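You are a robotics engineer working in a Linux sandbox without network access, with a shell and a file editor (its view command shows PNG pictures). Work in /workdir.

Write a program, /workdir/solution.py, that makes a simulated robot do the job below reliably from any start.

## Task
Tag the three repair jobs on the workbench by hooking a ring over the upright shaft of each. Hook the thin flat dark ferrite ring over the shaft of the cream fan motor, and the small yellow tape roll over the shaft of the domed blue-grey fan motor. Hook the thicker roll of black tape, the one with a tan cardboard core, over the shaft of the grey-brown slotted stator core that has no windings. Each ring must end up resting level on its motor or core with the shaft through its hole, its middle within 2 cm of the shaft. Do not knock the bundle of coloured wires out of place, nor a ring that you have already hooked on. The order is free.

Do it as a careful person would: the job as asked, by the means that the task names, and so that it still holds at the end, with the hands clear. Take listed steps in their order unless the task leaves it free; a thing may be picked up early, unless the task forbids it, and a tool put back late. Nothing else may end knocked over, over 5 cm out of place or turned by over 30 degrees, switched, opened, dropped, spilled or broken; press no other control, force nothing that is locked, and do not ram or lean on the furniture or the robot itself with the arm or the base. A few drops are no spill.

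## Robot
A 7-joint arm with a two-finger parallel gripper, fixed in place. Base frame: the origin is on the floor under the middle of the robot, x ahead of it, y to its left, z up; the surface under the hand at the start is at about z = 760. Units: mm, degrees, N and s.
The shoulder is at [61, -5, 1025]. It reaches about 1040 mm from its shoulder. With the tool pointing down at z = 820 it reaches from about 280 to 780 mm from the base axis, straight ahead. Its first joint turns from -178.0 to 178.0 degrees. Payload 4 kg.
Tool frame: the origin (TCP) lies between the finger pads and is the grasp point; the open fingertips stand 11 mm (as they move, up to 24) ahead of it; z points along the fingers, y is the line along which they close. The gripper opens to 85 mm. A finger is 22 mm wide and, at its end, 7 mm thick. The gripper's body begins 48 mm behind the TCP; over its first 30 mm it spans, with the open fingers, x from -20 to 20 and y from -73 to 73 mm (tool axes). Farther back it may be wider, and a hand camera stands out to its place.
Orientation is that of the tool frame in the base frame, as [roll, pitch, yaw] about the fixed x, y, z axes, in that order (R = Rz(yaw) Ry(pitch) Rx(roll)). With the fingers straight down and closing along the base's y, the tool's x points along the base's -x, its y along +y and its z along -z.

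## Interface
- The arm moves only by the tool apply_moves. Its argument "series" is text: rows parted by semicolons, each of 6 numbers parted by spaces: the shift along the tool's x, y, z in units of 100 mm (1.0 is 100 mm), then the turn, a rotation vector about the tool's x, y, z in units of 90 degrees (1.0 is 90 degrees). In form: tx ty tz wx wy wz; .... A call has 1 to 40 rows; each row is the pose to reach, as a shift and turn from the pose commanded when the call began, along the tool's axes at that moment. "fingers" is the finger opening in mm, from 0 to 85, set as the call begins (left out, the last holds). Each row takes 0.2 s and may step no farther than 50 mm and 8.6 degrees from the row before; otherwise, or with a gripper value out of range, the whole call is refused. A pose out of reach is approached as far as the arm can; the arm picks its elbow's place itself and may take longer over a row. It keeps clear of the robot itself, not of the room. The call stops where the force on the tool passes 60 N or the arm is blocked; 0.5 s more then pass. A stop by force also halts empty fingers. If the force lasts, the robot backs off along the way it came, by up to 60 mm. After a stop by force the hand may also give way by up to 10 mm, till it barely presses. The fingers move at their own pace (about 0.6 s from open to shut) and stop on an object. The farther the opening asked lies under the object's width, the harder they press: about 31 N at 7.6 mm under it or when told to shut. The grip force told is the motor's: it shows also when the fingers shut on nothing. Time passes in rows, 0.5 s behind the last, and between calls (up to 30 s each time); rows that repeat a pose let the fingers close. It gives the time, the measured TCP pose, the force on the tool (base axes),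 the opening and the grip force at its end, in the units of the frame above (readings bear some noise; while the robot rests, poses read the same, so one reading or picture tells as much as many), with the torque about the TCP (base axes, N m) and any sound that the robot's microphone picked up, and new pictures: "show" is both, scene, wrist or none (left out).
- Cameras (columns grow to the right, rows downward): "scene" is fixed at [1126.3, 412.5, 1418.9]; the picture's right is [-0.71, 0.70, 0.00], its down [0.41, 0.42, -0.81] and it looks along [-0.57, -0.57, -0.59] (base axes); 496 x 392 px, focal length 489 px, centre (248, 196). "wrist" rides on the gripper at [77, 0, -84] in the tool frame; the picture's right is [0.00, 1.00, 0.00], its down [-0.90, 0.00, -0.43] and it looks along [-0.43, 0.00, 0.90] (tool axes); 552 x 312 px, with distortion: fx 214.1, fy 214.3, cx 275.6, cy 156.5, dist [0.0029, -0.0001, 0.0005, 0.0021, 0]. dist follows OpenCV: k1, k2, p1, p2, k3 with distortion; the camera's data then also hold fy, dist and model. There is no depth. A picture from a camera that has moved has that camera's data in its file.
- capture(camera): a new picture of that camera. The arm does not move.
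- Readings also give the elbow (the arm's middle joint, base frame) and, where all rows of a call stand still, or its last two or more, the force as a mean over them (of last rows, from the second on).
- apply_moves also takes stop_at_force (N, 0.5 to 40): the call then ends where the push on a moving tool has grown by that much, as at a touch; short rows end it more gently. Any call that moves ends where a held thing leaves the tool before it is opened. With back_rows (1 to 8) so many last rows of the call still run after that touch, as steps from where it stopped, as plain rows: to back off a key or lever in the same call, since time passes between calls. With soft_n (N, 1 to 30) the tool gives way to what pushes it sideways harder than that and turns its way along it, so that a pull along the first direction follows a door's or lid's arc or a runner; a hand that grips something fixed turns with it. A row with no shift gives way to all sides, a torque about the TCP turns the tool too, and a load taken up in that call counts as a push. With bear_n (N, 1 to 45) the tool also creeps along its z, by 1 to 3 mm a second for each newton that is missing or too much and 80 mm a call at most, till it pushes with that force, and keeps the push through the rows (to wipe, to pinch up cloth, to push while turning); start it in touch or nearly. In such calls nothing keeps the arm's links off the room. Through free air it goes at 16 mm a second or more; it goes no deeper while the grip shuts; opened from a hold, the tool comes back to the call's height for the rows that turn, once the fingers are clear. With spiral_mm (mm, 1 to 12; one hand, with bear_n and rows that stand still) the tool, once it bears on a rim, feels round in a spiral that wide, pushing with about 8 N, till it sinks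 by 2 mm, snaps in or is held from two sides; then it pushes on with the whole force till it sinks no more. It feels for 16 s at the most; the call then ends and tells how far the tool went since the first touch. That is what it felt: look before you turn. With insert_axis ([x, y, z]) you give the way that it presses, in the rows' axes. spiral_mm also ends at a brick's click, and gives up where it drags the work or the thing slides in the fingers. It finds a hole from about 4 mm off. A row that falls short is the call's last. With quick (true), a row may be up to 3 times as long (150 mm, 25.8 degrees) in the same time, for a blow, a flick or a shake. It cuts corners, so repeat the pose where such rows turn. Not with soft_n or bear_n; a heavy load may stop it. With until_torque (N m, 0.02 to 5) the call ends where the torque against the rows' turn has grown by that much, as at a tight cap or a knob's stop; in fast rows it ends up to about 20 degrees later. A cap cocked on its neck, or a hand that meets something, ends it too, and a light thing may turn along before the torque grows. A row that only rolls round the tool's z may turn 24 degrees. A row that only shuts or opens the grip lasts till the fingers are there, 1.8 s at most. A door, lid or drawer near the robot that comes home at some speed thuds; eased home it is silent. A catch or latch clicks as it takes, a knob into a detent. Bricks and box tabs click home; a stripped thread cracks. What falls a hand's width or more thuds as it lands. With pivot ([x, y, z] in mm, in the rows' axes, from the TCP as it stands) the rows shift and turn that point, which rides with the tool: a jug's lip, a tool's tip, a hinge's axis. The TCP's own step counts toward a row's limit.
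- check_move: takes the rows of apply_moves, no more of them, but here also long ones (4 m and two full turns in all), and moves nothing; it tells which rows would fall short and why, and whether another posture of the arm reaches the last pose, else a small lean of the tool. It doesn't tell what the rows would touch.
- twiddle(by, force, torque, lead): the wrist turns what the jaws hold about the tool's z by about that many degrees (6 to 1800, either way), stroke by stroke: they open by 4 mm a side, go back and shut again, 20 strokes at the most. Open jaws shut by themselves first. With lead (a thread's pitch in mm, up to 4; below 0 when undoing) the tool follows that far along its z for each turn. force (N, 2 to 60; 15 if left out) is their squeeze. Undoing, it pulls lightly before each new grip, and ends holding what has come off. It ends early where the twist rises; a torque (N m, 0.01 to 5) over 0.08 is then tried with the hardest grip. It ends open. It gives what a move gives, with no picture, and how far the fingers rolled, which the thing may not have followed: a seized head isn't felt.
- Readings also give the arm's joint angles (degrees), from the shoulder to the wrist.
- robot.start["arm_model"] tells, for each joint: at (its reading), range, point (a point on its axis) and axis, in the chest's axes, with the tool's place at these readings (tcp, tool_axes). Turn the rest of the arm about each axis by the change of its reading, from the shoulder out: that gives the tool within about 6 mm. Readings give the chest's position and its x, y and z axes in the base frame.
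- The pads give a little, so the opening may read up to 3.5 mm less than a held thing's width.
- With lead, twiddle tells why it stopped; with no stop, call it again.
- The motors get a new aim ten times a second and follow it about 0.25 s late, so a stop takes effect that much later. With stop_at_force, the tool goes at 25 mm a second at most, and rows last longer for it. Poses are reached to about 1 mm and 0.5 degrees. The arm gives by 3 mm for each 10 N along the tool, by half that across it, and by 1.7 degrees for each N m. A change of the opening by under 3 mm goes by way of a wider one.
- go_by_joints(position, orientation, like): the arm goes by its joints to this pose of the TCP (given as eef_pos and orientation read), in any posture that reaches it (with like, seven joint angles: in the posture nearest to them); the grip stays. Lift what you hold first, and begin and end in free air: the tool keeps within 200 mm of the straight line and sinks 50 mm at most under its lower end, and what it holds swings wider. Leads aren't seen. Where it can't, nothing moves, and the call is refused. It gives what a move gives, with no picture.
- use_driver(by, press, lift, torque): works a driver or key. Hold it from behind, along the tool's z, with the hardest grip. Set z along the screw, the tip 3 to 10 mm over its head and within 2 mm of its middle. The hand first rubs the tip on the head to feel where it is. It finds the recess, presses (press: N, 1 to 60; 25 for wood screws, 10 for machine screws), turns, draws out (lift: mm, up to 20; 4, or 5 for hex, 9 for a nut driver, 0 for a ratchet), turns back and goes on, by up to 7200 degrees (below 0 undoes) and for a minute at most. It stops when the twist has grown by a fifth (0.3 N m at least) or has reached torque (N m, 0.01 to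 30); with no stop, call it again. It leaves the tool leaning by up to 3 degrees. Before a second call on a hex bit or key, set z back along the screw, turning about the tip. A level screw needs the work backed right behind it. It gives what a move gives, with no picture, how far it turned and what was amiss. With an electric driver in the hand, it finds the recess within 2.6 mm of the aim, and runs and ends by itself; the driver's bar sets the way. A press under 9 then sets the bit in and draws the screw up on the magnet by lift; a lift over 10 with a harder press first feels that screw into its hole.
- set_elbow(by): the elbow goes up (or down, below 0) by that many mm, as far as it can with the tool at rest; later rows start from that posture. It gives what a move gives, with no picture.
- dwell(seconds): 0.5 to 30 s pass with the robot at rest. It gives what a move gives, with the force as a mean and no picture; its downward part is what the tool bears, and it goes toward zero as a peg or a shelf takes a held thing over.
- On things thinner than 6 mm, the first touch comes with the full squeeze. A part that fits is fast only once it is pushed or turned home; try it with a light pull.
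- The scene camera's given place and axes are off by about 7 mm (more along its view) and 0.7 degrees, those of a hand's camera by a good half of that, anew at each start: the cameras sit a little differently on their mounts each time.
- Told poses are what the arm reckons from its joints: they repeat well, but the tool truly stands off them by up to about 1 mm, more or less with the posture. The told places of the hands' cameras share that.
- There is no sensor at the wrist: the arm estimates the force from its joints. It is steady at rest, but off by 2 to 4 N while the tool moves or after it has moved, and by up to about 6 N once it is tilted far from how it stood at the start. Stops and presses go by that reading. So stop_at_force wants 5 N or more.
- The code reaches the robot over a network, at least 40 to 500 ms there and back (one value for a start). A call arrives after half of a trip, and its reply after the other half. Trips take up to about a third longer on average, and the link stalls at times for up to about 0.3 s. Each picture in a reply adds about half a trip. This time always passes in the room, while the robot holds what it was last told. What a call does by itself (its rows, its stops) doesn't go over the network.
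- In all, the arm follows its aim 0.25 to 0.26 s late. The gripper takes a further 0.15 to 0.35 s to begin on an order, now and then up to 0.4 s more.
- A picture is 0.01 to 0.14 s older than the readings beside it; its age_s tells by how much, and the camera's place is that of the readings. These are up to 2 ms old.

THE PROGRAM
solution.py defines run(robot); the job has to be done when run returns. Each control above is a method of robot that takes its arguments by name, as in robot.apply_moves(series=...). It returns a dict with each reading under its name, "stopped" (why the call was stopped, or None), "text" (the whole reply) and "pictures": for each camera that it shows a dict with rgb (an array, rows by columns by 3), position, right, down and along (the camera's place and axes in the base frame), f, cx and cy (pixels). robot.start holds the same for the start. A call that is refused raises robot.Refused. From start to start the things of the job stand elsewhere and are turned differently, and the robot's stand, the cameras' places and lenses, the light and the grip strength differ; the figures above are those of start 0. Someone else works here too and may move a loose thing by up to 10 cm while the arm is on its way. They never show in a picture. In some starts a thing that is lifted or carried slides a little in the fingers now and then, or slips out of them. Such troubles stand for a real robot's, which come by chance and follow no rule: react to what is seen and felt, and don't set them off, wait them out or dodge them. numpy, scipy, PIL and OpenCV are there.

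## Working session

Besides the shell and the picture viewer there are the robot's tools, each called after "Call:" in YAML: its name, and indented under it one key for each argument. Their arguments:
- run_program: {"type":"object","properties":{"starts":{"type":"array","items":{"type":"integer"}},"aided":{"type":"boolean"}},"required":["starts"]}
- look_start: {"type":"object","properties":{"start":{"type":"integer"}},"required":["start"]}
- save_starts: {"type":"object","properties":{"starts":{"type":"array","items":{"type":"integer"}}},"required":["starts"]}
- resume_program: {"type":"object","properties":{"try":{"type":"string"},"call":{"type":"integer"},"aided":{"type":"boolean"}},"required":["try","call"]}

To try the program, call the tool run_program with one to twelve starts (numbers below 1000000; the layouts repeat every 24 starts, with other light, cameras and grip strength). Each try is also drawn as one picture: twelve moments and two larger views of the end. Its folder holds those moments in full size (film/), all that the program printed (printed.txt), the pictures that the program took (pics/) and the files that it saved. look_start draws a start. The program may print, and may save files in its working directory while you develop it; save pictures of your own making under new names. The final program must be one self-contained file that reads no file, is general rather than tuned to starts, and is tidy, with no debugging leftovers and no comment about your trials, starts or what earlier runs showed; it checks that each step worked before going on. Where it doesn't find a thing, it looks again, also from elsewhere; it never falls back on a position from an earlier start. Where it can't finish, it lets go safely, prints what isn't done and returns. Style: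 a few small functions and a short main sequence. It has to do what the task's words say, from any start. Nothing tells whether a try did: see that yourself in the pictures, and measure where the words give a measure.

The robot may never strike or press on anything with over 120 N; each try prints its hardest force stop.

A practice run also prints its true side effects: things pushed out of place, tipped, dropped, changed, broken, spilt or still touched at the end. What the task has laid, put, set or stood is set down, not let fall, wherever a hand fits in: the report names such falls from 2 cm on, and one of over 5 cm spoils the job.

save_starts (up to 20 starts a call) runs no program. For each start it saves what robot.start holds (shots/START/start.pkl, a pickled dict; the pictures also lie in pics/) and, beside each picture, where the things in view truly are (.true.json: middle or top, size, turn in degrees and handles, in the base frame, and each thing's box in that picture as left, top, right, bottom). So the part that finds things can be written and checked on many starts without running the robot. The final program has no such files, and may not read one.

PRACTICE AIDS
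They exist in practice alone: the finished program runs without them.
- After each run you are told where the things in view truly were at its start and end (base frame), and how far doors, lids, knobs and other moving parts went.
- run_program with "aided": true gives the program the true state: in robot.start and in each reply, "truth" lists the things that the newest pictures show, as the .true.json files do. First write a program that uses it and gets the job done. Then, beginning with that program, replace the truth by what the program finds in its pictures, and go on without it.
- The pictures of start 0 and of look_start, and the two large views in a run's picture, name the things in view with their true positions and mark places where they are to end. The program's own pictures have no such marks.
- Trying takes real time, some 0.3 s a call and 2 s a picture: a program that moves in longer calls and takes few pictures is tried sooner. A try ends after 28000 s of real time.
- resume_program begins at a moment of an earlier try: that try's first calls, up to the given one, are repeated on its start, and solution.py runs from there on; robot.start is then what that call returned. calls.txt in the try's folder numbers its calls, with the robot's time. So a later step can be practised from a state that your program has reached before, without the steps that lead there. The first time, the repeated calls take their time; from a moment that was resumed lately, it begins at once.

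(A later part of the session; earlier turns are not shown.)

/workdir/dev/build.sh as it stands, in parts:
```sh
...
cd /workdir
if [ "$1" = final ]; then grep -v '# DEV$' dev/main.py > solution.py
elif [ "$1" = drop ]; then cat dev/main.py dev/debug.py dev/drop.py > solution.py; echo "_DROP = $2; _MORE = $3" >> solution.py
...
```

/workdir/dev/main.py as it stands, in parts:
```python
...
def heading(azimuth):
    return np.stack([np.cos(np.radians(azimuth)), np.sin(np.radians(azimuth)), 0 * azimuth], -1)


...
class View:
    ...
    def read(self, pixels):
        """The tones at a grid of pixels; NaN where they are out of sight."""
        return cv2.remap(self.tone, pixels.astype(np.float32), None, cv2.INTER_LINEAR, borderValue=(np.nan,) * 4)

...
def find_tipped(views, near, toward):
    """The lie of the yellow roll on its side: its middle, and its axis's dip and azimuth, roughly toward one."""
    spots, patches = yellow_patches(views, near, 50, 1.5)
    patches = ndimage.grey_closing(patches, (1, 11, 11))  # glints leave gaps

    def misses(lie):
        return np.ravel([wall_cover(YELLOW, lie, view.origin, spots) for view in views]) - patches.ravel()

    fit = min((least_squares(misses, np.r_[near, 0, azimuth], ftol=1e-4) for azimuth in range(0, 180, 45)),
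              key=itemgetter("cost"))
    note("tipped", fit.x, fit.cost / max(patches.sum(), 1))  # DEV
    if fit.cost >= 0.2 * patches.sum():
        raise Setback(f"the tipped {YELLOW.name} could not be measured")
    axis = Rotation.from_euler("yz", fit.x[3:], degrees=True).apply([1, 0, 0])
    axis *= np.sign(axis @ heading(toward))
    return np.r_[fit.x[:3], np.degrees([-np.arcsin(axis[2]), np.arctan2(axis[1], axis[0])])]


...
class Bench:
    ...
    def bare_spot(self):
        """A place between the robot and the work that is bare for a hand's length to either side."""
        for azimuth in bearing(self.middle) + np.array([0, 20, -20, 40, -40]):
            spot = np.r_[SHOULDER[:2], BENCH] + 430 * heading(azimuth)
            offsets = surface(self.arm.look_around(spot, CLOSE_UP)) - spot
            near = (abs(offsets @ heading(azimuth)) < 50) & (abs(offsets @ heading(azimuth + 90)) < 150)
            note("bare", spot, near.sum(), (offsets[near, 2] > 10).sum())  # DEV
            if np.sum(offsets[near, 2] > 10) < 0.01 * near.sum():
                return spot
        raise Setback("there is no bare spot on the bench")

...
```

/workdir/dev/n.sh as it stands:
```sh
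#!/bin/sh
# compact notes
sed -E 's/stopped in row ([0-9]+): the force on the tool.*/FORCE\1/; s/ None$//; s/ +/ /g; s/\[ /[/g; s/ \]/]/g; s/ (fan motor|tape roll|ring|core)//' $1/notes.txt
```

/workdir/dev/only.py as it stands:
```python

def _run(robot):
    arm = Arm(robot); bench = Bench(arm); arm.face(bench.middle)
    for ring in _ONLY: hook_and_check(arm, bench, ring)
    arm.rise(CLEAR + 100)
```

Call:
run_program:
  starts: [12,13,14,15,16,17,18,19,20,21,22,23]

```text
start 12: the program ran to its end; ended at 724 s after 202 calls; force stops 0; side effects: tape roll tipped; tape roll was dropped, not set down; picture: runs/036_start12/film.png
truly, at the start (base frame, mm): ferrite ring middle [755.0, 291.0, 767.0], turned 90.0 degrees; cream fan motor middle [778.0, 3.0, 809.0], turned 90.0 degrees; yellow tape roll middle [860.0, 236.0, 788.0], turned 90.0 degrees; grey fan motor middle [752.0, 169.0, 809.0], turned 90.0 degrees; insulating tape middle [603.0, 243.0, 773.0], turned 83.0 degrees; bare stator core middle [590.0, 350.0, 830.0], turned 90.0 degrees; lead wire bundle middle [798.0, 88.0, 816.0], turned 18.0 degrees; green motor cover middle [575.0, -125.0, 778.0], turned 90.0 degrees; grey motor cover middle [603.0, 5.0, 778.0], turned 90.0 degrees; white polybag middle [679.0, -150.0, 771.0], its own corners [[738.0, -182.0, 763.0], [724.0, -85.0, 773.0], [611.0, -100.0, 773.0], [637.0, -220.0, 768.0]], 78% lying open
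truly, at the end (base frame, mm): ferrite ring middle [755.0, 291.0, 767.0], turned 90.0 degrees; cream fan motor middle [778.0, 3.0, 809.0], turned 90.0 degrees; yellow tape roll middle [859.0, 165.0, 775.0], turned -78.0 degrees; grey fan motor middle [752.0, 169.0, 809.0], turned 90.0 degrees; insulating tape middle [603.0, 243.0, 773.0], turned 83.0 degrees; bare stator core middle [590.0, 350.0, 830.0], turned 90.0 degrees; lead wire bundle middle [798.0, 88.0, 816.0], turned 18.0 degrees; grey motor shaft middle [760.0, 154.0, 870.0], turned to 0.1 degrees (shut 0.0, open 360.0); cream motor shaft middle [778.0, 3.0, 868.0], turned to -0.0 degrees (shut 0.0, open 360.0); cardboard sheet middle [661.0, 73.0, 762.0], turned 90.0 degrees; wooden stator holder middle [590.0, 350.0, 788.0], turned 90.0 degrees; grey motor cover middle [603.0, 5.0, 778.0], turned 90.0 degrees; club hammer middle [841.0, 322.0, 778.0], turned -34.0 degrees; insulating film offcut middle [830.0, 139.0, 760.0], turned 90.0 degrees; grey oilstone middle [852.0, 222.0, 766.0], turned 175.0 degrees; steel punch middle [856.0, 192.0, 765.0], turned 168.0 degrees
truly, parts that move: grey motor shaft turns from 0 (shut) to 360 (open) degrees: 0.1 at the start, 0.1 to 0.1 on the way, 0.1 at the end; cream motor shaft turns from 0 (shut) to 360 (open) degrees: -0 at the start, -0 to -0 on the way, -0 at the end; fan stand spindle turns from 0 (shut) to 360 (open) degrees: -0 at the start, -0 to -0 on the way, -0 at the end; green long-nose pliers handle turns from 2 (shut) to -22 (open) degrees: -0 at the start, -0 to -0 on the way, -0 at the end; paper press lever turns from 0 (shut) to 31 (open) degrees: -0 at the start, -0 to -0 on the way, -0 at the end; test board switch turns from 0 (shut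) to 44 (open) degrees: -0 at the start, -0 to -0 on the way, -0 at the end; red wire stripper handle turns from 10 (shut) to -14 (open) degrees: 0 at the start, 0 to 0 on the way, 0 at the end
Setback: the held thing left the tool
Setback: there is no room to take the yellow tape roll
Setback: the yellow tape roll is nowhere to be seen
Setback: the tipped yellow tape roll could not be measured

start 13: the program ran to its end; ended at 148 s after 57 calls; force stops 0; side effects: none; picture: runs/036_start13/film.png
truly, at the start (base frame, mm): ferrite ring middle [755.0, 241.0, 767.0], turned 90.0 degrees; cream fan motor middle [778.0, -47.0, 809.0], turned 90.0 degrees; yellow tape roll middle [860.0, 186.0, 788.0], turned 90.0 degrees; grey fan motor middle [752.0, 119.0, 809.0], turned 90.0 degrees; insulating tape middle [564.0, 105.0, 772.0], turned -38.0 degrees; bare stator core middle [590.0, 300.0, 830.0], turned 90.0 degrees; lead wire bundle middle [798.0, 38.0, 816.0], turned 18.0 degrees; grey motor cover middle [603.0, -45.0, 778.0], turned 90.0 degrees; green motor cover middle [575.0, -175.0, 778.0], turned 90.0 degrees; cardboard sheet middle [661.0, 23.0, 762.0], turned 90.0 degrees; cream motor shaft middle [778.0, -47.0, 868.0], turned to -0.0 degrees (shut 0.0, open 360.0); grey motor shaft middle [760.0, 104.0, 870.0], turned to 0.1 degrees (shut 0.0, open 360.0); white polybag middle [679.0, -200.0, 771.0], its own corners [[738.0, -232.0, 763.0], [724.0, -135.0, 773.0], [611.0, -150.0, 773.0], [637.0, -270.0, 768.0]], 78% lying open
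truly, at the end (base frame, mm): ferrite ring middle [755.0, 241.0, 767.0], turned 90.0 degrees; cream fan motor middle [778.0, -47.0, 809.0], turned 90.0 degrees; yellow tape roll middle [751.0, 123.0, 871.0], turned -5.0 degrees; grey fan motor middle [752.0, 119.0, 809.0], turned 90.0 degrees; insulating tape middle [564.0, 105.0, 772.0], turned -38.0 degrees; bare stator core middle [590.0, 300.0, 830.0], turned 90.0 degrees; lead wire bundle middle [798.0, 38.0, 816.0], turned 18.0 degrees; grey motor shaft middle [761.0, 104.0, 870.0], turned to 2.8 degrees (shut 0.0, open 360.0); cream motor shaft middle [778.0, -47.0, 868.0], turned to -0.0 degrees (shut 0.0, open 360.0); cardboard sheet middle [661.0, 23.0, 762.0], turned 90.0 degrees; insulating film offcut middle [830.0, 89.0, 760.0], turned 90.0 degrees; grey motor cover middle [603.0, -45.0, 778.0], turned 90.0 degrees; steel punch middle [856.0, 142.0, 765.0], turned 168.0 degrees; grey oilstone middle [852.0, 172.0, 766.0], turned 175.0 degrees; paper scrap middle [869.0, 115.0, 760.0], turned 40.0 degrees; paper press lever middle [944.0, 100.0, 813.0], turned to -0.0 degrees (shut 0.0, open 31.0)
truly, parts that move: cream motor shaft turns from 0 (shut) to 360 (open) degrees: -0 at the start, -0 to -0 on the way, -0 at the end; grey motor shaft turns from 0 (shut) to 360 (open) degrees: 0.1 at the start, 0.1 to 2.8 on the way, 2.8 at the end; fan stand spindle turns from 0 (shut) to 360 (open) degrees: -0 at the start, -0 to -0 on the way, -0 at the end; green long-nose pliers handle turns from 2 (shut) to -22 (open) degrees: -0 at the start, -0 to -0 on the way, -0 at the end; paper press lever turns from 0 (shut) to 31 (open) degrees: -0 at the start, -0 to -0 on the way, -0 at the end
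Setback: the held thing left the tool

start 14: the program ran to its end; ended at 396 s after 117 calls; force stops 0; side effects: tape roll on the floor; tape roll was dropped, not set down; picture: runs/036_start14/film.png
truly, at the start (base frame, mm): ferrite ring middle [290.0, -755.0, 767.0], turned 0.0 degrees; cream fan motor middle [3.0, -778.0, 809.0], turned 0.0 degrees; yellow tape roll middle [236.0, -860.0, 788.0], turned 0.0 degrees; grey fan motor middle [169.0, -752.0, 809.0], turned 0.0 degrees; insulating tape middle [171.0, -567.0, 772.0], turned 169.0 degrees; bare stator core middle [350.0, -590.0, 830.0], turned 0.0 degrees; lead wire bundle middle [88.0, -798.0, 816.0], turned -72.0 degrees; green motor cover middle [-125.0, -575.0, 778.0], turned 0.0 degrees; grey motor cover middle [5.0, -603.0, 778.0], turned 0.0 degrees
truly, at the end (base frame, mm): ferrite ring middle [290.0, -755.0, 767.0], turned 0.0 degrees; cream fan motor middle [3.0, -778.0, 809.0], turned 0.0 degrees; grey fan motor middle [169.0, -752.0, 809.0], turned 0.0 degrees; insulating tape middle [171.0, -567.0, 772.0], turned 169.0 degrees; bare stator core middle [350.0, -590.0, 830.0], turned 0.0 degrees; lead wire bundle middle [88.0, -798.0, 816.0], turned -72.0 degrees; grey motor shaft middle [154.0, -760.0, 870.0], turned to 0.2 degrees (shut 0.0, open 360.0); wooden stator holder middle [350.0, -590.0, 788.0], turned 0.0 degrees; cardboard sheet middle [73.0, -661.0, 762.0], turned 0.0 degrees; grey motor cover middle [5.0, -603.0, 778.0], turned 0.0 degrees; cream motor shaft middle [3.0, -778.0, 868.0], turned to -0.0 degrees (shut 0.0, open 360.0); club hammer middle [321.0, -841.0, 778.0], turned -124.0 degrees; green plastic lid middle [430.0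, -715.0, 771.0], turned 0.0 degrees; green motor cover middle [-125.0, -575.0, 778.0], turned 0.0 degrees; grey oilstone middle [222.0, -852.0, 766.0], turned 85.0 degrees; green long-nose pliers middle [255.0, -862.0, 767.0], turned 79.0 degrees
truly, parts that move: grey motor shaft turns from 0 (shut) to 360 (open) degrees: 0.1 at the start, 0.1 to 0.2 on the way, 0.2 at the end; cream motor shaft turns from 0 (shut) to 360 (open) degrees: -0 at the start, -0 to -0 on the way, -0 at the end; fan stand spindle turns from 0 (shut) to 360 (open) degrees: -0 at the start, -0 to -0 on the way, -0 at the end; green long-nose pliers handle turns from 2 (shut) to -22 (open) degrees: -0 at the start, -0 to -0 on the way, -0 at the end; paper press lever turns from 0 (shut) to 31 (open) degrees: -0 at the start, -0 to -0 on the way, -0 at the end; test board switch turns from 0 (shut) to 44 (open) degrees: -0 at the start, -0 to -0 on the way, -0 at the end; red wire stripper handle turns from 10 (shut) to -14 (open) degrees: 0 at the start, 0 to 0 on the way, 0 at the end
Setback: the held thing left the tool
Setback: the yellow tape roll is nowhere to be seen
Setback: the yellow tape roll does not lie on its side on the bench

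start 15: the program ran to its end; ended at 654 s after 198 calls; force stops 0; side effects: none; picture: runs/036_start15/film.png
truly, at the start (base frame, mm): ferrite ring middle [755.0, -110.0, 767.0], turned 90.0 degrees; cream fan motor middle [778.0, -397.0, 809.0], turned 90.0 degrees; yellow tape roll middle [860.0, -164.0, 788.0], turned 90.0 degrees; grey fan motor middle [752.0, -231.0, 809.0], turned 90.0 degrees; insulating tape middle [617.0, -172.0, 773.0], turned 161.0 degrees; bare stator core middle [590.0, -50.0, 830.0], turned 90.0 degrees; lead wire bundle middle [798.0, -312.0, 816.0], turned 18.0 degrees; clear light bulb middle [520.0, 345.0, 871.0], turned 90.0 degrees; test board switch middle [521.0, 245.0, 816.0], turned to -0.0 degrees (shut 0.0, open 44.0); blue screw tray middle [505.0, 135.0, 771.0], turned 90.0 degrees; wooden stator holder middle [630.0, 135.0, 785.0], turned 90.0 degrees
truly, at the end (base frame, mm): ferrite ring middle [755.0, -110.0, 767.0], turned 90.0 degrees; cream fan motor middle [778.0, -397.0, 809.0], turned 90.0 degrees; yellow tape roll middle [752.0, -227.0, 871.0], turned 49.0 degrees; grey fan motor middle [752.0, -231.0, 809.0], turned 90.0 degrees; insulating tape middle [617.0, -172.0, 773.0], turned 161.0 degrees; bare stator core middle [591.0, -49.0, 830.0], turned 91.0 degrees; lead wire bundle middle [798.0, -312.0, 816.0], turned 18.0 degrees; grey motor shaft middle [759.0, -247.0, 870.0], turned to -3.9 degrees (shut 0.0, open 360.0); cream motor shaft middle [778.0, -397.0, 868.0], turned to -0.0 degrees (shut 0.0, open 360.0); cardboard sheet middle [661.0, -327.0, 762.0], turned 90.0 degrees; insulating film offcut middle [830.0, -261.0, 760.0], turned 90.0 degrees; grey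 motor cover middle [603.0, -395.0, 778.0], turned 90.0 degrees; steel punch middle [856.0, -208.0, 765.0], turned 168.0 degrees; grey oilstone middle [852.0, -178.0, 766.0], turned 175.0 degrees; paper scrap middle [869.0, -236.0, 760.0], turned 40.0 degrees; green long-nose pliers middle [862.0, -145.0, 767.0], turned 169.0 degrees
truly, parts that move: test board switch turns from 0 (shut) to 44 (open) degrees: -0 at the start, -0 to -0 on the way, -0 at the end; grey motor shaft turns from 0 (shut) to 360 (open) degrees: 0.1 at the start, -4.1 to 0.1 on the way, -3.9 at the end; cream motor shaft turns from 0 (shut) to 360 (open) degrees: -0 at the start, -0 to -0 on the way, -0 at the end; fan stand spindle turns from 0 (shut) to 360 (open) degrees: -0 at the start, -0 to -0 on the way, -0 at the end; green long-nose pliers handle turns from 2 (shut) to -22 (open) degrees: -0 at the start, -1.6 to -0 on the way, -1.5 at the end; paper press lever turns from 0 (shut) to 31 (open) degrees: -0 at the start, -0 to -0 on the way, -0 at the end
Setback: the held thing left the tool
Setback: the yellow tape roll is nowhere to be seen
Setback: the fingers missed the yellow tape roll

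start 16: the program ran to its end; ended at 490 s after 174 calls; force stops 0; side effects: none; picture: runs/036_start16/film.png
truly, at the start (base frame, mm): ferrite ring middle [805.0, 40.0, 767.0], turned 90.0 degrees; cream fan motor middle [828.0, -247.0, 809.0], turned 90.0 degrees; yellow tape roll middle [910.0, -14.0, 788.0], turned 90.0 degrees; grey fan motor middle [802.0, -81.0, 809.0], turned 90.0 degrees; insulating tape middle [611.0, -28.0, 772.0], turned 15.0 degrees; bare stator core middle [640.0, 100.0, 830.0], turned 90.0 degrees; lead wire bundle middle [848.0, -162.0, 816.0], turned 18.0 degrees; grey motor cover middle [653.0, -245.0, 778.0], turned 90.0 degrees; green motor cover middle [625.0, -375.0, 778.0], turned 90.0 degrees; cardboard sheet middle [711.0, -177.0, 762.0], turned 90.0 degrees; grey motor shaft middle [810.0, -96.0, 870.0], turned to 0.1 degrees (shut 0.0, open 360.0)
truly, at the end (base frame, mm): ferrite ring middle [805.0, 40.0, 767.0], turned 90.0 degrees; cream fan motor middle [828.0, -247.0, 809.0], turned 90.0 degrees; yellow tape roll middle [800.0, -78.0, 871.0], turned 86.0 degrees; grey fan motor middle [802.0, -81.0, 809.0], turned 90.0 degrees; insulating tape middle [611.0, -28.0, 772.0], turned 15.0 degrees; bare stator core middle [640.0, 100.0, 830.0], turned 90.0 degrees; lead wire bundle middle [848.0, -162.0, 816.0], turned 18.0 degrees; grey motor shaft middle [809.0, -97.0, 870.0], turned to -2.0 degrees (shut 0.0, open 360.0); cream motor shaft middle [828.0, -247.0, 868.0], turned to -0.0 degrees (shut 0.0, open 360.0); cardboard sheet middle [711.0, -177.0, 762.0], turned 90.0 degrees; grey motor cover middle [653.0, -245.0, 778.0], turned 90.0 degrees; insulating film offcut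 middle [880.0, -111.0, 760.0], turned 90.0 degrees; steel punch middle [906.0, -58.0, 765.0], turned 168.0 degrees; grey oilstone middle [902.0, -28.0, 766.0], turned 175.0 degrees; paper scrap middle [919.0, -86.0, 760.0], turned 40.0 degrees; slot paper press middle [959.0, -108.0, 793.0], turned 90.0 degrees
truly, parts that move: grey motor shaft turns from 0 (shut) to 360 (open) degrees: 0.1 at the start, -2 to 0.1 on the way, -2 at the end; cream motor shaft turns from 0 (shut) to 360 (open) degrees: -0 at the start, -0 to -0 on the way, -0 at the end; fan stand spindle turns from 0 (shut) to 360 (open) degrees: -0 at the start, -0 to -0 on the way, -0 at the end; green long-nose pliers handle turns from 2 (shut) to -22 (open) degrees: -0 at the start, -0 to -0 on the way, 0 at the end; paper press lever turns from 0 (shut) to 31 (open) degrees: -0 at the start, -0 to -0 on the way, -0 at the end; test board switch turns from 0 (shut) to 44 (open) degrees: -0 at the start, -0 to -0 on the way, -0 at the end
Setback: the held thing left the tool
Setback: the yellow tape roll is nowhere to be seen

start 17: the program ran to its end; ended at 156 s after 58 calls; force stops 0; side effects: none; picture: runs/036_start17/film.png
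truly, at the start (base frame, mm): ferrite ring middle [755.0, -109.0, 767.0], turned 90.0 degrees; cream fan motor middle [778.0, -397.0, 809.0], turned 90.0 degrees; yellow tape roll middle [860.0, -164.0, 788.0], turned 90.0 degrees; grey fan motor middle [752.0, -231.0, 809.0], turned 90.0 degrees; insulating tape middle [551.0, -235.0, 772.0], turned -69.0 degrees; bare stator core middle [590.0, -50.0, 830.0], turned 90.0 degrees; lead wire bundle middle [798.0, -312.0, 816.0], turned 18.0 degrees; wooden stator holder middle [590.0, -50.0, 788.0], turned 90.0 degrees; grey motor shaft middle [760.0, -246.0, 870.0], turned to 0.1 degrees (shut 0.0, open 360.0)
truly, at the end (base frame, mm): ferrite ring middle [755.0, -109.0, 767.0], turned 90.0 degrees; cream fan motor middle [778.0, -397.0, 809.0], turned 90.0 degrees; yellow tape roll middle [750.0, -227.0, 871.0], turned 1.0 degrees; grey fan motor middle [752.0, -231.0, 809.0], turned 90.0 degrees; insulating tape middle [551.0, -235.0, 772.0], turned -69.0 degrees; bare stator core middle [590.0, -50.0, 830.0], turned 90.0 degrees; lead wire bundle middle [798.0, -312.0, 816.0], turned 18.0 degrees; grey motor shaft middle [760.0, -246.0, 870.0], turned to 0.3 degrees (shut 0.0, open 360.0); cream motor shaft middle [778.0, -397.0, 868.0], turned to -0.0 degrees (shut 0.0, open 360.0); cardboard sheet middle [661.0, -327.0, 762.0], turned 90.0 degrees; insulating film offcut middle [830.0, -261.0, 760.0], turned 90.0 degrees; grey motor cover middle [603.0, -395.0, 778.0], turned 90.0 degrees; steel punch middle [856.0, -208.0, 765.0], turned 168.0 degrees; grey oilstone middle [852.0, -178.0, 766.0], turned 175.0 degrees; paper scrap middle [869.0, -235.0, 760.0], turned 40.0 degrees; green long-nose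 pliers middle [862.0, -145.0, 767.0], turned 169.0 degrees
truly, parts that move: grey motor shaft turns from 0 (shut) to 360 (open) degrees: 0.1 at the start, -0.1 to 0.3 on the way, 0.3 at the end; cream motor shaft turns from 0 (shut) to 360 (open) degrees: -0 at the start, -0 to -0 on the way, -0 at the end; fan stand spindle turns from 0 (shut) to 360 (open) degrees: -0 at the start, -0 to -0 on the way, -0 at the end; green long-nose pliers handle turns from 2 (shut) to -22 (open) degrees: -0 at the start, -0 to -0 on the way, 0 at the end; paper press lever turns from 0 (shut) to 31 (open) degrees: -0 at the start, -0 to -0 on the way, -0 at the end
Setback: the held thing left the tool

start 18: the program ran to its end; ended at 365 s after 117 calls; force stops 0; side effects: tape roll on the floor; tape roll was dropped, not set down; picture: runs/036_start18/film.png
truly, at the start (base frame, mm): ferrite ring middle [755.0, -109.0, 767.0], turned 90.0 degrees; cream fan motor middle [778.0, -397.0, 809.0], turned 90.0 degrees; yellow tape roll middle [860.0, -164.0, 788.0], turned 90.0 degrees; grey fan motor middle [752.0, -231.0, 809.0], turned 90.0 degrees; insulating tape middle [571.0, -159.0, 772.0], turned -70.0 degrees; bare stator core middle [590.0, -50.0, 830.0], turned 90.0 degrees; lead wire bundle middle [798.0, -312.0, 816.0], turned 18.0 degrees; test board switch middle [521.0, 245.0, 816.0], turned to -0.0 degrees (shut 0.0, open 44.0); blue screw tray middle [505.0, 135.0, 771.0], turned 90.0 degrees; clear light bulb middle [520.0, 345.0, 871.0], turned 90.0 degrees; wooden stator holder middle [590.0, -50.0, 788.0], turned 90.0 degrees
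truly, at the end (base frame, mm): ferrite ring middle [755.0, -109.0, 767.0], turned 90.0 degrees; cream fan motor middle [778.0, -397.0, 809.0], turned 90.0 degrees; grey fan motor middle [752.0, -231.0, 809.0], turned 90.0 degrees; insulating tape middle [571.0, -159.0, 772.0], turned -70.0 degrees; bare stator core middle [590.0, -50.0, 830.0], turned 90.0 degrees; lead wire bundle middle [798.0, -312.0, 816.0], turned 18.0 degrees; grey motor shaft middle [760.0, -246.0, 870.0], turned to 0.2 degrees (shut 0.0, open 360.0); wooden stator holder middle [590.0, -50.0, 788.0], turned 90.0 degrees; club hammer middle [841.0, -78.0, 778.0], turned -34.0 degrees; green plastic lid middle [715.0, 30.0, 771.0], turned 90.0 degrees; cardboard sheet middle [661.0, -327.0, 762.0], turned 90.0 degrees; cream motor shaft middle [778.0, -397.0, 868.0], turned to -0.0 degrees (shut 0.0, open 360.0); grey motor cover middle [603.0, -395.0, 778.0], turned 90.0 degrees; green long-nose pliers middle [862.0, -145.0, 767.0], turned 169.0 degrees; grey oilstone middle [852.0, -178.0, 766.0], turned 175.0 degrees; green long-nose pliers handle middle [865.0, -132.0, 765.0], turned to -0.0 degrees (shut 2.0, open -22.0)
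truly, parts that move: test board switch turns from 0 (shut) to 44 (open) degrees: -0 at the start, -0 to -0 on the way, -0 at the end; grey motor shaft turns from 0 (shut) to 360 (open) degrees: 0.1 at the start, 0.1 to 0.2 on the way, 0.2 at the end; cream motor shaft turns from 0 (shut) to 360 (open) degrees: -0 at the start, -0 to -0 on the way, -0 at the end; green long-nose pliers handle turns from 2 (shut) to -22 (open) degrees: -0 at the start, -0 to -0 on the way, -0 at the end; fan stand spindle turns from 0 (shut) to 360 (open) degrees: -0 at the start, -0 to -0 on the way, -0 at the end; paper press lever turns from 0 (shut) to 31 (open) degrees: -0 at the start, -0 to -0 on the way, -0 at the end
Setback: the held thing left the tool
Setback: the yellow tape roll is nowhere to be seen
Setback: the yellow tape roll does not lie on its side on the bench

start 19: the program ran to its end; ended at 176 s after 58 calls; force stops 0; side effects: none; picture: runs/036_start19/film.png
truly, at the start (base frame, mm): ferrite ring middle [755.0, 291.0, 767.0], turned 90.0 degrees; cream fan motor middle [778.0, 3.0, 809.0], turned 90.0 degrees; yellow tape roll middle [860.0, 236.0, 788.0], turned 90.0 degrees; grey fan motor middle [752.0, 169.0, 809.0], turned 90.0 degrees; insulating tape middle [598.0, 131.0, 773.0], turned 163.0 degrees; bare stator core middle [590.0, 350.0, 830.0], turned 90.0 degrees; lead wire bundle middle [798.0, 88.0, 816.0], turned 18.0 degrees
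truly, at the end (base frame, mm): ferrite ring middle [755.0, 291.0, 767.0], turned 90.0 degrees; cream fan motor middle [778.0, 3.0, 809.0], turned 90.0 degrees; yellow tape roll middle [750.0, 173.0, 871.0], turned -5.0 degrees; grey fan motor middle [752.0, 169.0, 809.0], turned 90.0 degrees; insulating tape middle [598.0, 131.0, 773.0], turned 163.0 degrees; bare stator core middle [590.0, 350.0, 830.0], turned 90.0 degrees; lead wire bundle middle [798.0, 88.0, 816.0], turned 18.0 degrees; grey motor shaft middle [759.0, 153.0, 870.0], turned to -3.0 degrees (shut 0.0, open 360.0); cream motor shaft middle [778.0, 3.0, 868.0], turned to 0.0 degrees (shut 0.0, open 360.0); cardboard sheet middle [661.0, 73.0, 762.0], turned 90.0 degrees; insulating film offcut middle [830.0, 139.0, 760.0], turned 90.0 degrees; grey motor cover middle [603.0, 5.0, 778.0], turned 90.0 degrees; steel punch middle [856.0, 192.0, 765.0], turned 168.0 degrees; paper scrap middle [869.0, 165.0, 760.0], turned 40.0 degrees; grey oilstone middle [852.0, 222.0, 766.0], turned 175.0 degrees; paper press lever middle [944.0, 150.0, 813.0], turned to -0.0 degrees (shut 0.0, open 31.0)
truly, parts that move: grey motor shaft turns from 0 (shut) to 360 (open) degrees: 0.1 at the start, -3 to 0.2 on the way, -3 at the end; cream motor shaft turns from 0 (shut) to 360 (open) degrees: -0 at the start, -0 to -0 on the way, 0 at the end; fan stand spindle turns from 0 (shut) to 360 (open) degrees: -0 at the start, -0 to -0 on the way, -0 at the end; green long-nose pliers handle turns from 2 (shut) to -22 (open) degrees: -0 at the start, -0.1 to -0 on the way, -0.1 at the end; paper press lever turns from 0 (shut) to 31 (open) degrees: -0 at the start, -0 to -0 on the way, -0 at the end
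Setback: the held thing left the tool

start 20: the program ran to its end; ended at 173 s after 63 calls; force stops 0; side effects: none; picture: runs/036_start20/film.png
truly, at the start (base frame, mm): ferrite ring middle [755.0, -110.0, 767.0], turned 90.0 degrees; cream fan motor middle [778.0, -397.0, 809.0], turned 90.0 degrees; yellow tape roll middle [860.0, -164.0, 788.0], turned 90.0 degrees; grey fan motor middle [752.0, -231.0, 809.0], turned 90.0 degrees; insulating tape middle [599.0, -174.0, 773.0], turned 79.0 degrees; bare stator core middle [590.0, -50.0, 830.0], turned 90.0 degrees; lead wire bundle middle [798.0, -312.0, 816.0], turned 18.0 degrees; clear light bulb middle [520.0, 345.0, 871.0], turned 90.0 degrees; test board switch middle [521.0, 245.0, 816.0], turned to -0.0 degrees (shut 0.0, open 44.0); blue screw tray middle [505.0, 135.0, 771.0], turned 90.0 degrees
truly, at the end (base frame, mm): ferrite ring middle [755.0, -110.0, 767.0], turned 90.0 degrees; cream fan motor middle [778.0, -397.0, 809.0], turned 90.0 degrees; yellow tape roll middle [750.0, -228.0, 871.0], turned -20.0 degrees; grey fan motor middle [752.0, -231.0, 809.0], turned 90.0 degrees; insulating tape middle [599.0, -174.0, 773.0], turned 79.0 degrees; bare stator core middle [590.0, -50.0, 830.0], turned 90.0 degrees; lead wire bundle middle [798.0, -312.0, 816.0], turned 18.0 degrees; grey motor shaft middle [760.0, -247.0, 870.0], turned to -0.2 degrees (shut 0.0, open 360.0); cream motor shaft middle [778.0, -397.0, 868.0], turned to -0.0 degrees (shut 0.0, open 360.0); cardboard sheet middle [661.0, -327.0, 762.0], turned 90.0 degrees; insulating film offcut middle [830.0, -261.0, 760.0], turned 90.0 degrees; grey motor cover middle [603.0, -395.0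, 778.0], turned 90.0 degrees; steel punch middle [856.0, -208.0, 765.0], turned 168.0 degrees; grey oilstone middle [852.0, -178.0, 766.0], turned 175.0 degrees; paper scrap middle [869.0, -236.0, 760.0], turned 40.0 degrees; green long-nose pliers middle [862.0, -145.0, 767.0], turned 169.0 degrees
truly, parts that move: test board switch turns from 0 (shut) to 44 (open) degrees: -0 at the start, -0 to -0 on the way, -0 at the end; grey motor shaft turns from 0 (shut) to 360 (open) degrees: 0.1 at the start, -0.2 to 0.2 on the way, -0.2 at the end; cream motor shaft turns from 0 (shut) to 360 (open) degrees: -0 at the start, -0 to -0 on the way, -0 at the end; fan stand spindle turns from 0 (shut) to 360 (open) degrees: -0 at the start, -0 to -0 on the way, -0 at the end; green long-nose pliers handle turns from 2 (shut) to -22 (open) degrees: -0 at the start, -0 to -0 on the way, 0 at the end; paper press lever turns from 0 (shut) to 31 (open) degrees: -0 at the start, -0 to -0 on the way, -0 at the end
Setback: the held thing left the tool

start 21: the program ran to its end; ended at 166 s after 58 calls; force stops 0; side effects: none; picture: runs/036_start21/film.png
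truly, at the start (base frame, mm): ferrite ring middle [755.0, -109.0, 767.0], turned 90.0 degrees; cream fan motor middle [778.0, -397.0, 809.0], turned 90.0 degrees; yellow tape roll middle [860.0, -164.0, 788.0], turned 90.0 degrees; grey fan motor middle [752.0, -231.0, 809.0], turned 90.0 degrees; insulating tape middle [615.0, -181.0, 773.0], turned -115.0 degrees; bare stator core middle [590.0, -50.0, 830.0], turned 90.0 degrees; lead wire bundle middle [798.0, -312.0, 816.0], turned 18.0 degrees
truly, at the end (base frame, mm): ferrite ring middle [755.0, -109.0, 767.0], turned 90.0 degrees; cream fan motor middle [778.0, -397.0, 809.0], turned 90.0 degrees; yellow tape roll middle [751.0, -227.0, 871.0], turned -17.0 degrees; grey fan motor middle [752.0, -231.0, 809.0], turned 90.0 degrees; insulating tape middle [615.0, -181.0, 773.0], turned -115.0 degrees; bare stator core middle [590.0, -50.0, 830.0], turned 90.0 degrees; lead wire bundle middle [799.0, -312.0, 816.0], turned 18.0 degrees; grey motor shaft middle [760.0, -246.0, 870.0], turned to 0.7 degrees (shut 0.0, open 360.0); cream motor shaft middle [778.0, -397.0, 868.0], turned to -0.0 degrees (shut 0.0, open 360.0); cardboard sheet middle [661.0, -327.0, 762.0], turned 90.0 degrees; insulating film offcut middle [830.0, -261.0, 760.0], turned 90.0 degrees; grey motor cover middle [603.0, -395.0, 778.0], turned 90.0 degrees; steel punch middle [856.0, -208.0, 765.0], turned 168.0 degrees; grey oilstone middle [852.0, -178.0, 766.0], turned 175.0 degrees; paper scrap middle [869.0, -235.0, 760.0], turned 40.0 degrees; green long-nose pliers middle [862.0, -145.0, 767.0], turned 169.0 degrees
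truly, parts that move: grey motor shaft turns from 0 (shut) to 360 (open) degrees: 0.1 at the start, 0.1 to 0.7 on the way, 0.7 at the end; cream motor shaft turns from 0 (shut) to 360 (open) degrees: -0 at the start, -0 to -0 on the way, -0 at the end; fan stand spindle turns from 0 (shut) to 360 (open) degrees: -0 at the start, -0 to -0 on the way, -0 at the end; green long-nose pliers handle turns from 2 (shut) to -22 (open) degrees: -0 at the start, -0 to 0.2 on the way, 0.1 at the end; paper press lever turns from 0 (shut) to 31 (open) degrees: -0 at the start, -0 to -0 on the way, -0 at the end
Setback: the held thing left the tool

start 22: the program ran to its end; ended at 169 s after 57 calls; force stops 0; side effects: none; picture: runs/036_start22/film.png
truly, at the start (base frame, mm): ferrite ring middle [755.0, 291.0, 767.0], turned 90.0 degrees; cream fan motor middle [778.0, 3.0, 809.0], turned 90.0 degrees; yellow tape roll middle [860.0, 236.0, 788.0], turned 90.0 degrees; grey fan motor middle [752.0, 169.0, 809.0], turned 90.0 degrees; insulating tape middle [554.0, 194.0, 772.0], turned 157.0 degrees; bare stator core middle [590.0, 350.0, 830.0], turned 90.0 degrees; lead wire bundle middle [798.0, 88.0, 816.0], turned 18.0 degrees; green motor cover middle [575.0, -125.0, 778.0], turned 90.0 degrees; grey motor cover middle [603.0, 5.0, 778.0], turned 90.0 degrees
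truly, at the end (base frame, mm): ferrite ring middle [755.0, 291.0, 767.0], turned 90.0 degrees; cream fan motor middle [778.0, 3.0, 809.0], turned 90.0 degrees; yellow tape roll middle [750.0, 173.0, 871.0], turned 13.0 degrees; grey fan motor middle [752.0, 169.0, 809.0], turned 90.0 degrees; insulating tape middle [554.0, 194.0, 772.0], turned 157.0 degrees; bare stator core middle [590.0, 350.0, 830.0], turned 90.0 degrees; lead wire bundle middle [798.0, 88.0, 816.0], turned 18.0 degrees; grey motor shaft middle [759.0, 153.0, 870.0], turned to -3.6 degrees (shut 0.0, open 360.0); cream motor shaft middle [778.0, 3.0, 868.0], turned to -0.0 degrees (shut 0.0, open 360.0); cardboard sheet middle [661.0, 73.0, 762.0], turned 90.0 degrees; insulating film offcut middle [830.0, 139.0, 760.0], turned 90.0 degrees; grey motor cover middle [603.0, 5.0, 778.0], turned 90.0 degrees; steel punch middle [856.0, 192.0, 765.0], turned 168.0 degrees; paper scrap middle [869.0, 165.0, 760.0], turned 40.0 degrees; grey oilstone middle [852.0, 222.0, 766.0], turned 175.0 degrees; paper press lever middle [944.0, 150.0, 813.0], turned to -0.0 degrees (shut 0.0, open 31.0)
truly, parts that move: grey motor shaft turns from 0 (shut) to 360 (open) degrees: 0.1 at the start, -3.6 to 0.1 on the way, -3.6 at the end; cream motor shaft turns from 0 (shut) to 360 (open) degrees: -0 at the start, -0 to -0 on the way, -0 at the end; green long-nose pliers handle turns from 2 (shut) to -22 (open) degrees: -0 at the start, -0 to -0 on the way, -0 at the end; fan stand spindle turns from 0 (shut) to 360 (open) degrees: -0 at the start, -0 to -0 on the way, -0 at the end; paper press lever turns from 0 (shut) to 31 (open) degrees: -0 at the start, -0 to -0 on the way, -0 at the end
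Setback: the held thing left the tool

start 23: the program ran to its end; ended at 327 s after 103 calls; force stops 0; side effects: tape roll tipped; tape roll was dropped, not set down; picture: runs/036_start23/film.png
truly, at the start (base frame, mm): ferrite ring middle [755.0, 341.0, 767.0], turned 90.0 degrees; cream fan motor middle [778.0, 53.0, 809.0], turned 90.0 degrees; yellow tape roll middle [860.0, 286.0, 788.0], turned 90.0 degrees; grey fan motor middle [752.0, 219.0, 809.0], turned 90.0 degrees; insulating tape middle [595.0, 205.0, 773.0], turned 45.0 degrees; bare stator core middle [590.0, 400.0, 830.0], turned 90.0 degrees; lead wire bundle middle [798.0, 138.0, 816.0], turned 18.0 degrees; wooden stator holder middle [590.0, 400.0, 788.0], turned 90.0 degrees; blue screw tray middle [505.0, 585.0, 771.0], turned 90.0 degrees
truly, at the end (base frame, mm): ferrite ring middle [755.0, 341.0, 767.0], turned 90.0 degrees; cream fan motor middle [778.0, 53.0, 809.0], turned 90.0 degrees; yellow tape roll middle [865.0, 219.0, 783.0], turned 39.0 degrees; grey fan motor middle [752.0, 219.0, 809.0], turned 90.0 degrees; insulating tape middle [595.0, 205.0, 773.0], turned 45.0 degrees; bare stator core middle [590.0, 400.0, 830.0], turned 90.0 degrees; lead wire bundle middle [798.0, 138.0, 816.0], turned 18.0 degrees; grey motor shaft middle [760.0, 204.0, 870.0], turned to 0.1 degrees (shut 0.0, open 360.0); cream motor shaft middle [778.0, 53.0, 868.0], turned to -0.0 degrees (shut 0.0, open 360.0); cardboard sheet middle [661.0, 123.0, 762.0], turned 90.0 degrees; grey motor cover middle [603.0, 55.0, 778.0], turned 90.0 degrees; wooden stator holder middle [590.0, 400.0, 788.0], turned 90.0 degrees; club hammer middle [841.0, 372.0,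 778.0], turned -34.0 degrees; green motor cover middle [575.0, -75.0, 778.0], turned 90.0 degrees; grey oilstone middle [852.0, 272.0, 766.0], turned 175.0 degrees; steel punch middle [856.0, 243.0, 765.0], turned 169.0 degrees
truly, parts that move: grey motor shaft turns from 0 (shut) to 360 (open) degrees: 0.1 at the start, 0.1 to 0.1 on the way, 0.1 at the end; cream motor shaft turns from 0 (shut) to 360 (open) degrees: -0 at the start, -0 to -0 on the way, -0 at the end; fan stand spindle turns from 0 (shut) to 360 (open) degrees: -0 at the start, -0 to -0 on the way, -0 at the end; green long-nose pliers handle turns from 2 (shut) to -22 (open) degrees: -0 at the start, -0 to -0 on the way, -0 at the end; paper press lever turns from 0 (shut) to 31 (open) degrees: -0 at the start, -0 to -0 on the way, -0 at the end; test board switch turns from 0 (shut) to 44 (open) degrees: -0 at the start, -0 to -0 on the way, -0 at the end; red wire stripper handle turns from 10 (shut) to -14 (open) degrees: 0 at the start, 0 to 0 on the way, 0 at the end
Setback: the held thing left the tool
Setback: the yellow tape roll is nowhere to be seen
Setback: there is no room to take the tipped yellow tape roll
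```

```bash
cd /workdir; grep -c "" /dev/null; for r in runs/01[1-4]_* runs/02[456]_*; do n=$(grep -cE "left the tool|slipped" $r/printed.txt 2>/dev/null); [ "$n" != 0 ] && echo $r $n; done; ls -d runs/01[1-4]_* runs/02[456]_* | wc -l; sh dev/n.sh runs/036_start15 | grep -v 'find ' | cut -c1-150 | sed -n 12,60p
```

```text
0
runs/012_start21 1
runs/013_start24 1
runs/013_start25 1
runs/013_start27 1
runs/013_start29 1
runs/013_start30 1
runs/013_start31 1
runs/013_start32 1
runs/013_start33 1
runs/014_start30 1
runs/014_start31 1
runs/014_start33 1
runs/014_start34 2
runs/024_start42 1
runs/024_start45 1
runs/024_start48 2
runs/024_start62 2
runs/025_start56 2
runs/025_start58 2
runs/026_start72 2
68
#29 at [820.9 -161.1 971.2] [-179.8 -19.9 2.7] F [-0.6 0.9 0.] w 52.8 0.1
#36 beside 1476. [-5.37 19.61]
#36 placings [[10. 2.7 -53.21 10.] [15. 5.32 -68.21 15.] [20. 6.91 -68.21 20.] [25. 7.82 -68.21 25.] [30. 7.7 -68.21 30.] [35. 7.57 -68.21 35.] [40. 7
#87 votes 3.07 [854.11 -111.56 783.5]
#92 bare [475.75 -109.8 762.] 16247. 115.
#97 faces 0.06 0.12 [836.11 -129.56 792. 0. 0.]
#97 tipped [843.13 -124.22 779.95 42.5 56.08] 0.19
#97 turnover 2.51 25. [838.15 -124.81 799.79]
#98 at [837.5 -124.5 954.8] [169.1 -24.5 55.6] F [0. -1.4 1.2] w 53.2 0.
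#100 at [838. -125.4 810.] [169.1 -24.5 55.5] F [0.1 -1.2 1.2] w 53.2 0.1
#101 at [839.1 -124. 799.3] [169. -24.5 56.1] F [0.6 -0.3 0.7] w 53.2 0.1
#102 at [838.1 -124.8 800.4] [168.8 -24.8 56.2] F [0.3 -0.9 2.] w 42.4 19.5
#106 at [479.3 -97.2 793.2] [179.9 22.5 75.1] F [1.9 -0.8 0.6] w 42.4 19.8 FORCE18
#107 at [479.3 -97.3 793.2] [179.9 22.4 75.1] F [1.9 -0.6 -0.1] w 53.6 0.
#113 faces 0.09 0.42 [477.75 -105.8 792. 0. 0.]
#113 turnover 9.75 58. [470.58 -121.85 793.07]
#114 at [470.1 -122.2 955.3] [161.3 -56.4 91.1] F [-1.6 -1.6 1.8] w 53.2 0.1
#116 at [470.4 -121.7 803.] [161.4 -56.4 91.] F [0.1 -3.2 2.2] w 53.2 0.1
#117 at [470.5 -122.4 792.7] [161.6 -56.9 90.8] F [-0.4 -3.3 3.] w 53.2 0.
#118 at [470.5 -122.3 792.8] [161.6 -56.9 90.8] F [0. -3.3 2.8] w 44. 19.2
#122 at [479.8 -94.5 809.9] [179.4 32. 74.7] F [1.9 2. -0.4] w 42.8 19.2 FORCE11
#123 at [479.3 -94.2 809.6] [-180. 31.7 74.9] F [0.6 1.1 0.6] w 53.6 0.1
#129 faces 0.05 0.09 [473.75 -115.8 792. 0. 0.]
#129 tipped [478.39 -117.12 775.04 3.64 70.2] 0.19
#129 turnover 8.31 59.36 [472.34 -133.92 791.03]
#130 at [471.7 -133.9 954.5] [-179.7 -59.7 69.9] F [-0.1 -2. 0.6] w 53.2 0.
#132 at [472.8 -133.8 800.6] [179.8 -59.2 70.3] F [-0.4 -3.3 1.5] w 53.2 0.1
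#133 at [471.9 -133.4 791.6] [-179.7 -59.6 69.9] F [-0.7 -3.8 2.6] w 53.2 0.
#134 at [471.8 -133.4 791.7] [-179.7 -59.6 69.9] F [-0.9 -3.9 2.7] w 42.8 19.9
#138 at [479.5 -94.8 799.6] [179.3 26.7 74.6] F [1.9 1.6 1.] w 42.4 19.6 FORCE16
#139 at [479.5 -94.9 799.6] [179.9 26.5 74.9] F [1.1 1.4 0.] w 52.8 0.2
#145 faces 0.72 0. [475.75 -109.8 792. 0. 0.]
#152 beside 1501. [-5.84 20.01]
#152 placings [[10. 2.05 -53.21 10.] [15. 5.04 -63.21 15.] [20. 6.15 -63.21 20.] [25. 7.44 -68.21 25.] [30. 7.68 -68.21 30.] [35. 7.57 -68.21 35.] [40
#157 grip 8.85 -14.42 30. [7.68 -68.21 30.]
#158 at [473.9 -106.6 954.7] [180. -29.8 -14.7] F [0.9 0.5 -1.] w 53.2 0.1
#161 at [474.2 -105.8 809.2] [-179.7 -30. -14.8] F [0.5 0.8 0.8] w 53.2 0.2
#162 at [474.2 -106.3 805.7] [-179.7 -29.8 -14.8] F [0.8 0.2 0.4] w 53.2 0. FORCE6
#164 at [472.9 -106.3 808.3] [179.9 -30. -14.2] F [0.5 -0.6 0.] w 31.2 0.1
#171 beside 1562. [-5.07 19.52]
#171 placings [[10. 2.59 -53.2 10.] [15. 4.93 -63.2 15.] [20. 6.04 -63.2 20.] [25. 7.11 -63.2 25.] [30. 7.65 -63.2 30.] [35. 7.51 -63.2 35.] [40. 7.38
#181 grip 8.85 -6.56 30. [7.65 -63.2 30.]
#182 at [476.4 -47.6 955.1] [-180. -30.2 -6.2] F [-0.2 -1. -0.4] w 52.8 0.
#185 at [476.1 -48.7 809.2] [179.9 -29.8 -6.5] F [0.5 0.5 0.8] w 52.8 0.2
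#186 at [476.5 -48.2 800.3] [179.9 -29.8 -6.6] F [0.7 -0.7 0.6] w 52.8 0.1
#188 at [475.5 -47.2 802.2] [179.9 -29.8 -6.6] F [0.6 -0.6 0.1] w 42.8 20.
#191 sight 0.79 [753.34 -231.11 815.06 -0. -0.01]
#193 at [750.2 -221.6 898.6] [-179.9 -30.2 -63.3] F [1.6 1.1 -0.2] w 42.8 19.7 FORCE26
#193 left 1.47 [0. 0. 0.]
```

View /workdir/runs/036_start15/film.png

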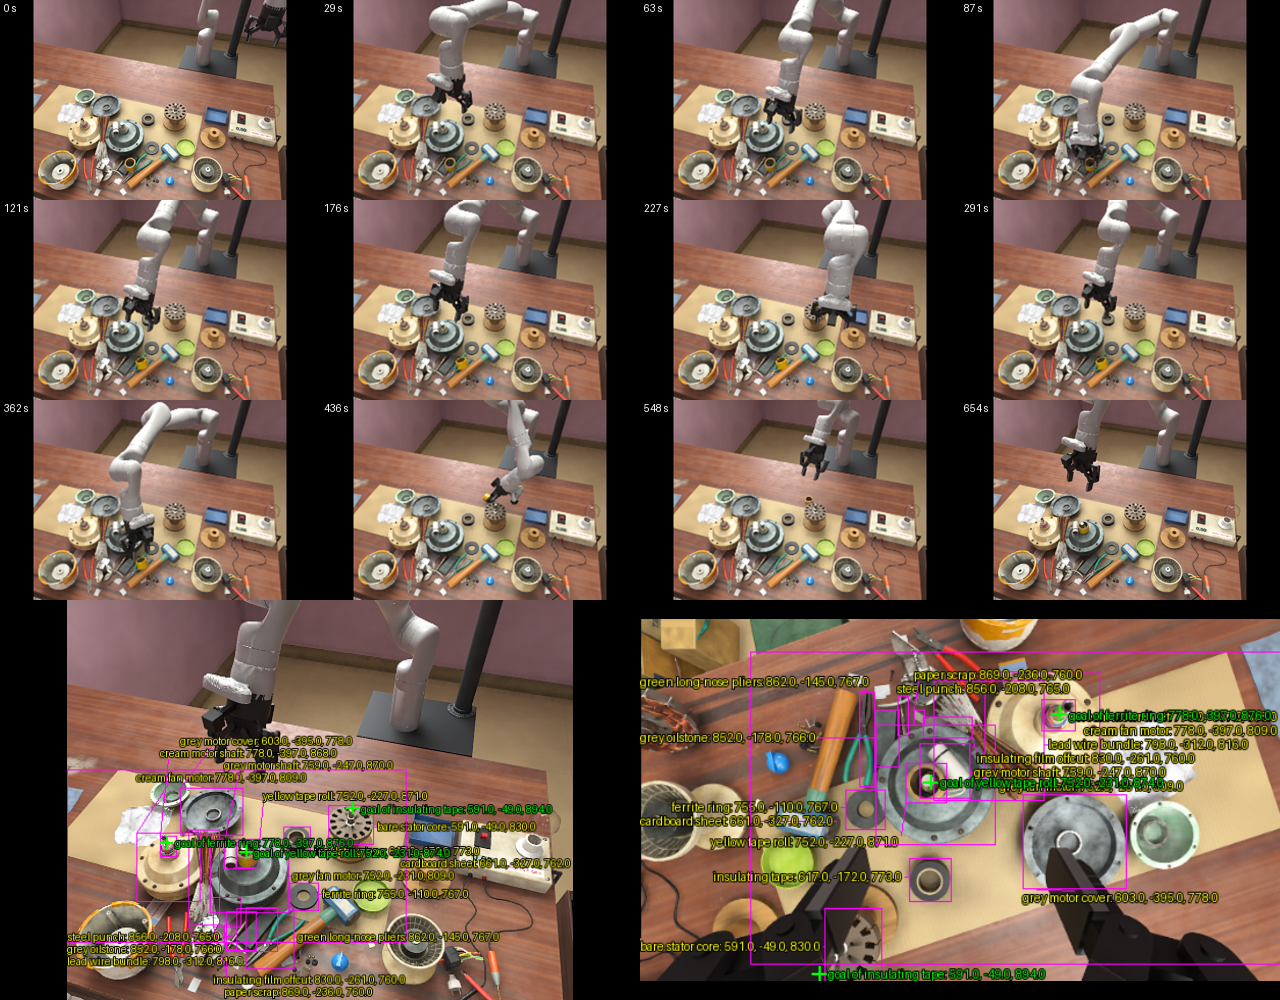

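```bash
cd /workdir && python3 - <<'EOF'
p='dev/main.py'; s=open(p).read()
def rep(a,b):
    global s
    assert s.count(a)==1,(s.count(a),a); s=s.replace(a,b)
rep('(abs(offsets @ heading(azimuth)) < 50)','(abs(offsets @ heading(azimuth)) < 75)')
rep('np.array([0, 20, -20, 40, -40])','np.array([0, 20, -20, 40, -40, 60, -60])')
rep('''< 0.01 * near.sum():''','''< 0.005 * near.sum():''')
rep('''    """The lie of the yellow roll on its side: its middle, and its axis's dip and azimuth, roughly toward one."""''',
    '''    """The lie of the yellow roll on its side: its middle, and the dip and azimuth of its axis, taken that way."""''')
open(p,'w').write(s)
EOF
cat dev/main.py dev/debug.py dev/only.py > solution.py && printf '_ONLY = [YELLOW]\n' >> solution.py; sed -n 24,32p runs/036_start15/calls.txt; grep -n DROP runs/036_start15/notes.txt; grep -n go_by runs/036_start15/calls.txt | head -3; grep -h bare runs/036_start16/notes.txt
```

```text
24 84.0 s apply_moves
25 86.6 s apply_moves
26 89.3 s apply_moves
27 90.8 s apply_moves
28 93.5 s apply_moves
29 95.7 s apply_moves
30 97.8 s apply_moves
31 102.0 s go_by_joints
32 104.6 s apply_moves
20:#28 DROP at [ 820.9 -161.   971.2]
1:1 9.5 s go_by_joints
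31:31 102.0 s go_by_joints
80:80 299.1 s go_by_joints
#92 bare [489.49 -20.84 762.  ] 15963. 0.
```

Call:
resume_program:
  try: "036_start15"
  call: 30

```text
start 15: the program ran to its end; ended at 491 s after 123 calls; force stops 0; side effects: none; picture: runs/037_start15/film.png
truly, at the start (base frame, mm): ferrite ring middle [755.0, -110.0, 767.0], turned 90.0 degrees; cream fan motor middle [778.0, -397.0, 809.0], turned 90.0 degrees; yellow tape roll middle [860.0, -164.0, 788.0], turned 90.0 degrees; grey fan motor middle [752.0, -231.0, 809.0], turned 90.0 degrees; insulating tape middle [617.0, -172.0, 773.0], turned 161.0 degrees; bare stator core middle [590.0, -50.0, 830.0], turned 90.0 degrees; lead wire bundle middle [798.0, -312.0, 816.0], turned 18.0 degrees; clear light bulb middle [520.0, 345.0, 871.0], turned 90.0 degrees; test board switch middle [521.0, 245.0, 816.0], turned to -0.0 degrees (shut 0.0, open 44.0); blue screw tray middle [505.0, 135.0, 771.0], turned 90.0 degrees; wooden stator holder middle [630.0, 135.0, 785.0], turned 90.0 degrees
truly, at the end (base frame, mm): ferrite ring middle [755.0, -110.0, 767.0], turned 90.0 degrees; cream fan motor middle [778.0, -397.0, 809.0], turned 90.0 degrees; yellow tape roll middle [751.0, -228.0, 871.0], turned 68.0 degrees; grey fan motor middle [752.0, -231.0, 809.0], turned 90.0 degrees; insulating tape middle [617.0, -172.0, 773.0], turned 161.0 degrees; bare stator core middle [590.0, -50.0, 830.0], turned 90.0 degrees; lead wire bundle middle [798.0, -312.0, 816.0], turned 18.0 degrees; grey motor shaft middle [759.0, -247.0, 870.0], turned to -3.4 degrees (shut 0.0, open 360.0); cream motor shaft middle [778.0, -397.0, 868.0], turned to -0.0 degrees (shut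 0.0, open 360.0); cardboard sheet middle [661.0, -327.0, 762.0], turned 90.0 degrees; insulating film offcut middle [830.0, -261.0, 760.0], turned 90.0 degrees; grey motor cover middle [603.0, -395.0, 778.0], turned 90.0 degrees; steel punch middle [856.0, -208.0, 765.0], turned 168.0 degrees; grey oilstone middle [852.0, -178.0, 766.0], turned 175.0 degrees; paper scrap middle [869.0, -236.0, 760.0], turned 40.0 degrees; green long-nose pliers middle [862.0, -145.0, 767.0], turned 169.0 degrees
truly, parts that move: test board switch turns from 0 (shut) to 44 (open) degrees: -0 at the start, -0 to -0 on the way, -0 at the end; grey motor shaft turns from 0 (shut) to 360 (open) degrees: 0.1 at the start, -3.6 to 0.1 on the way, -3.4 at the end; cream motor shaft turns from 0 (shut) to 360 (open) degrees: -0 at the start, -0 to -0 on the way, -0 at the end; fan stand spindle turns from 0 (shut) to 360 (open) degrees: -0 at the start, -0 to -0 on the way, -0 at the end; green long-nose pliers handle turns from 2 (shut) to -22 (open) degrees: -0 at the start, -0.1 to -0 on the way, -0.1 at the end; paper press lever turns from 0 (shut) to 31 (open) degrees: -0 at the start, -0 to -0 on the way, -0 at the end
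Setback: the yellow tape roll is nowhere to be seen
Setback: stopped in row 1: the held thing left the tool; the commanded pose is now the measured one
```

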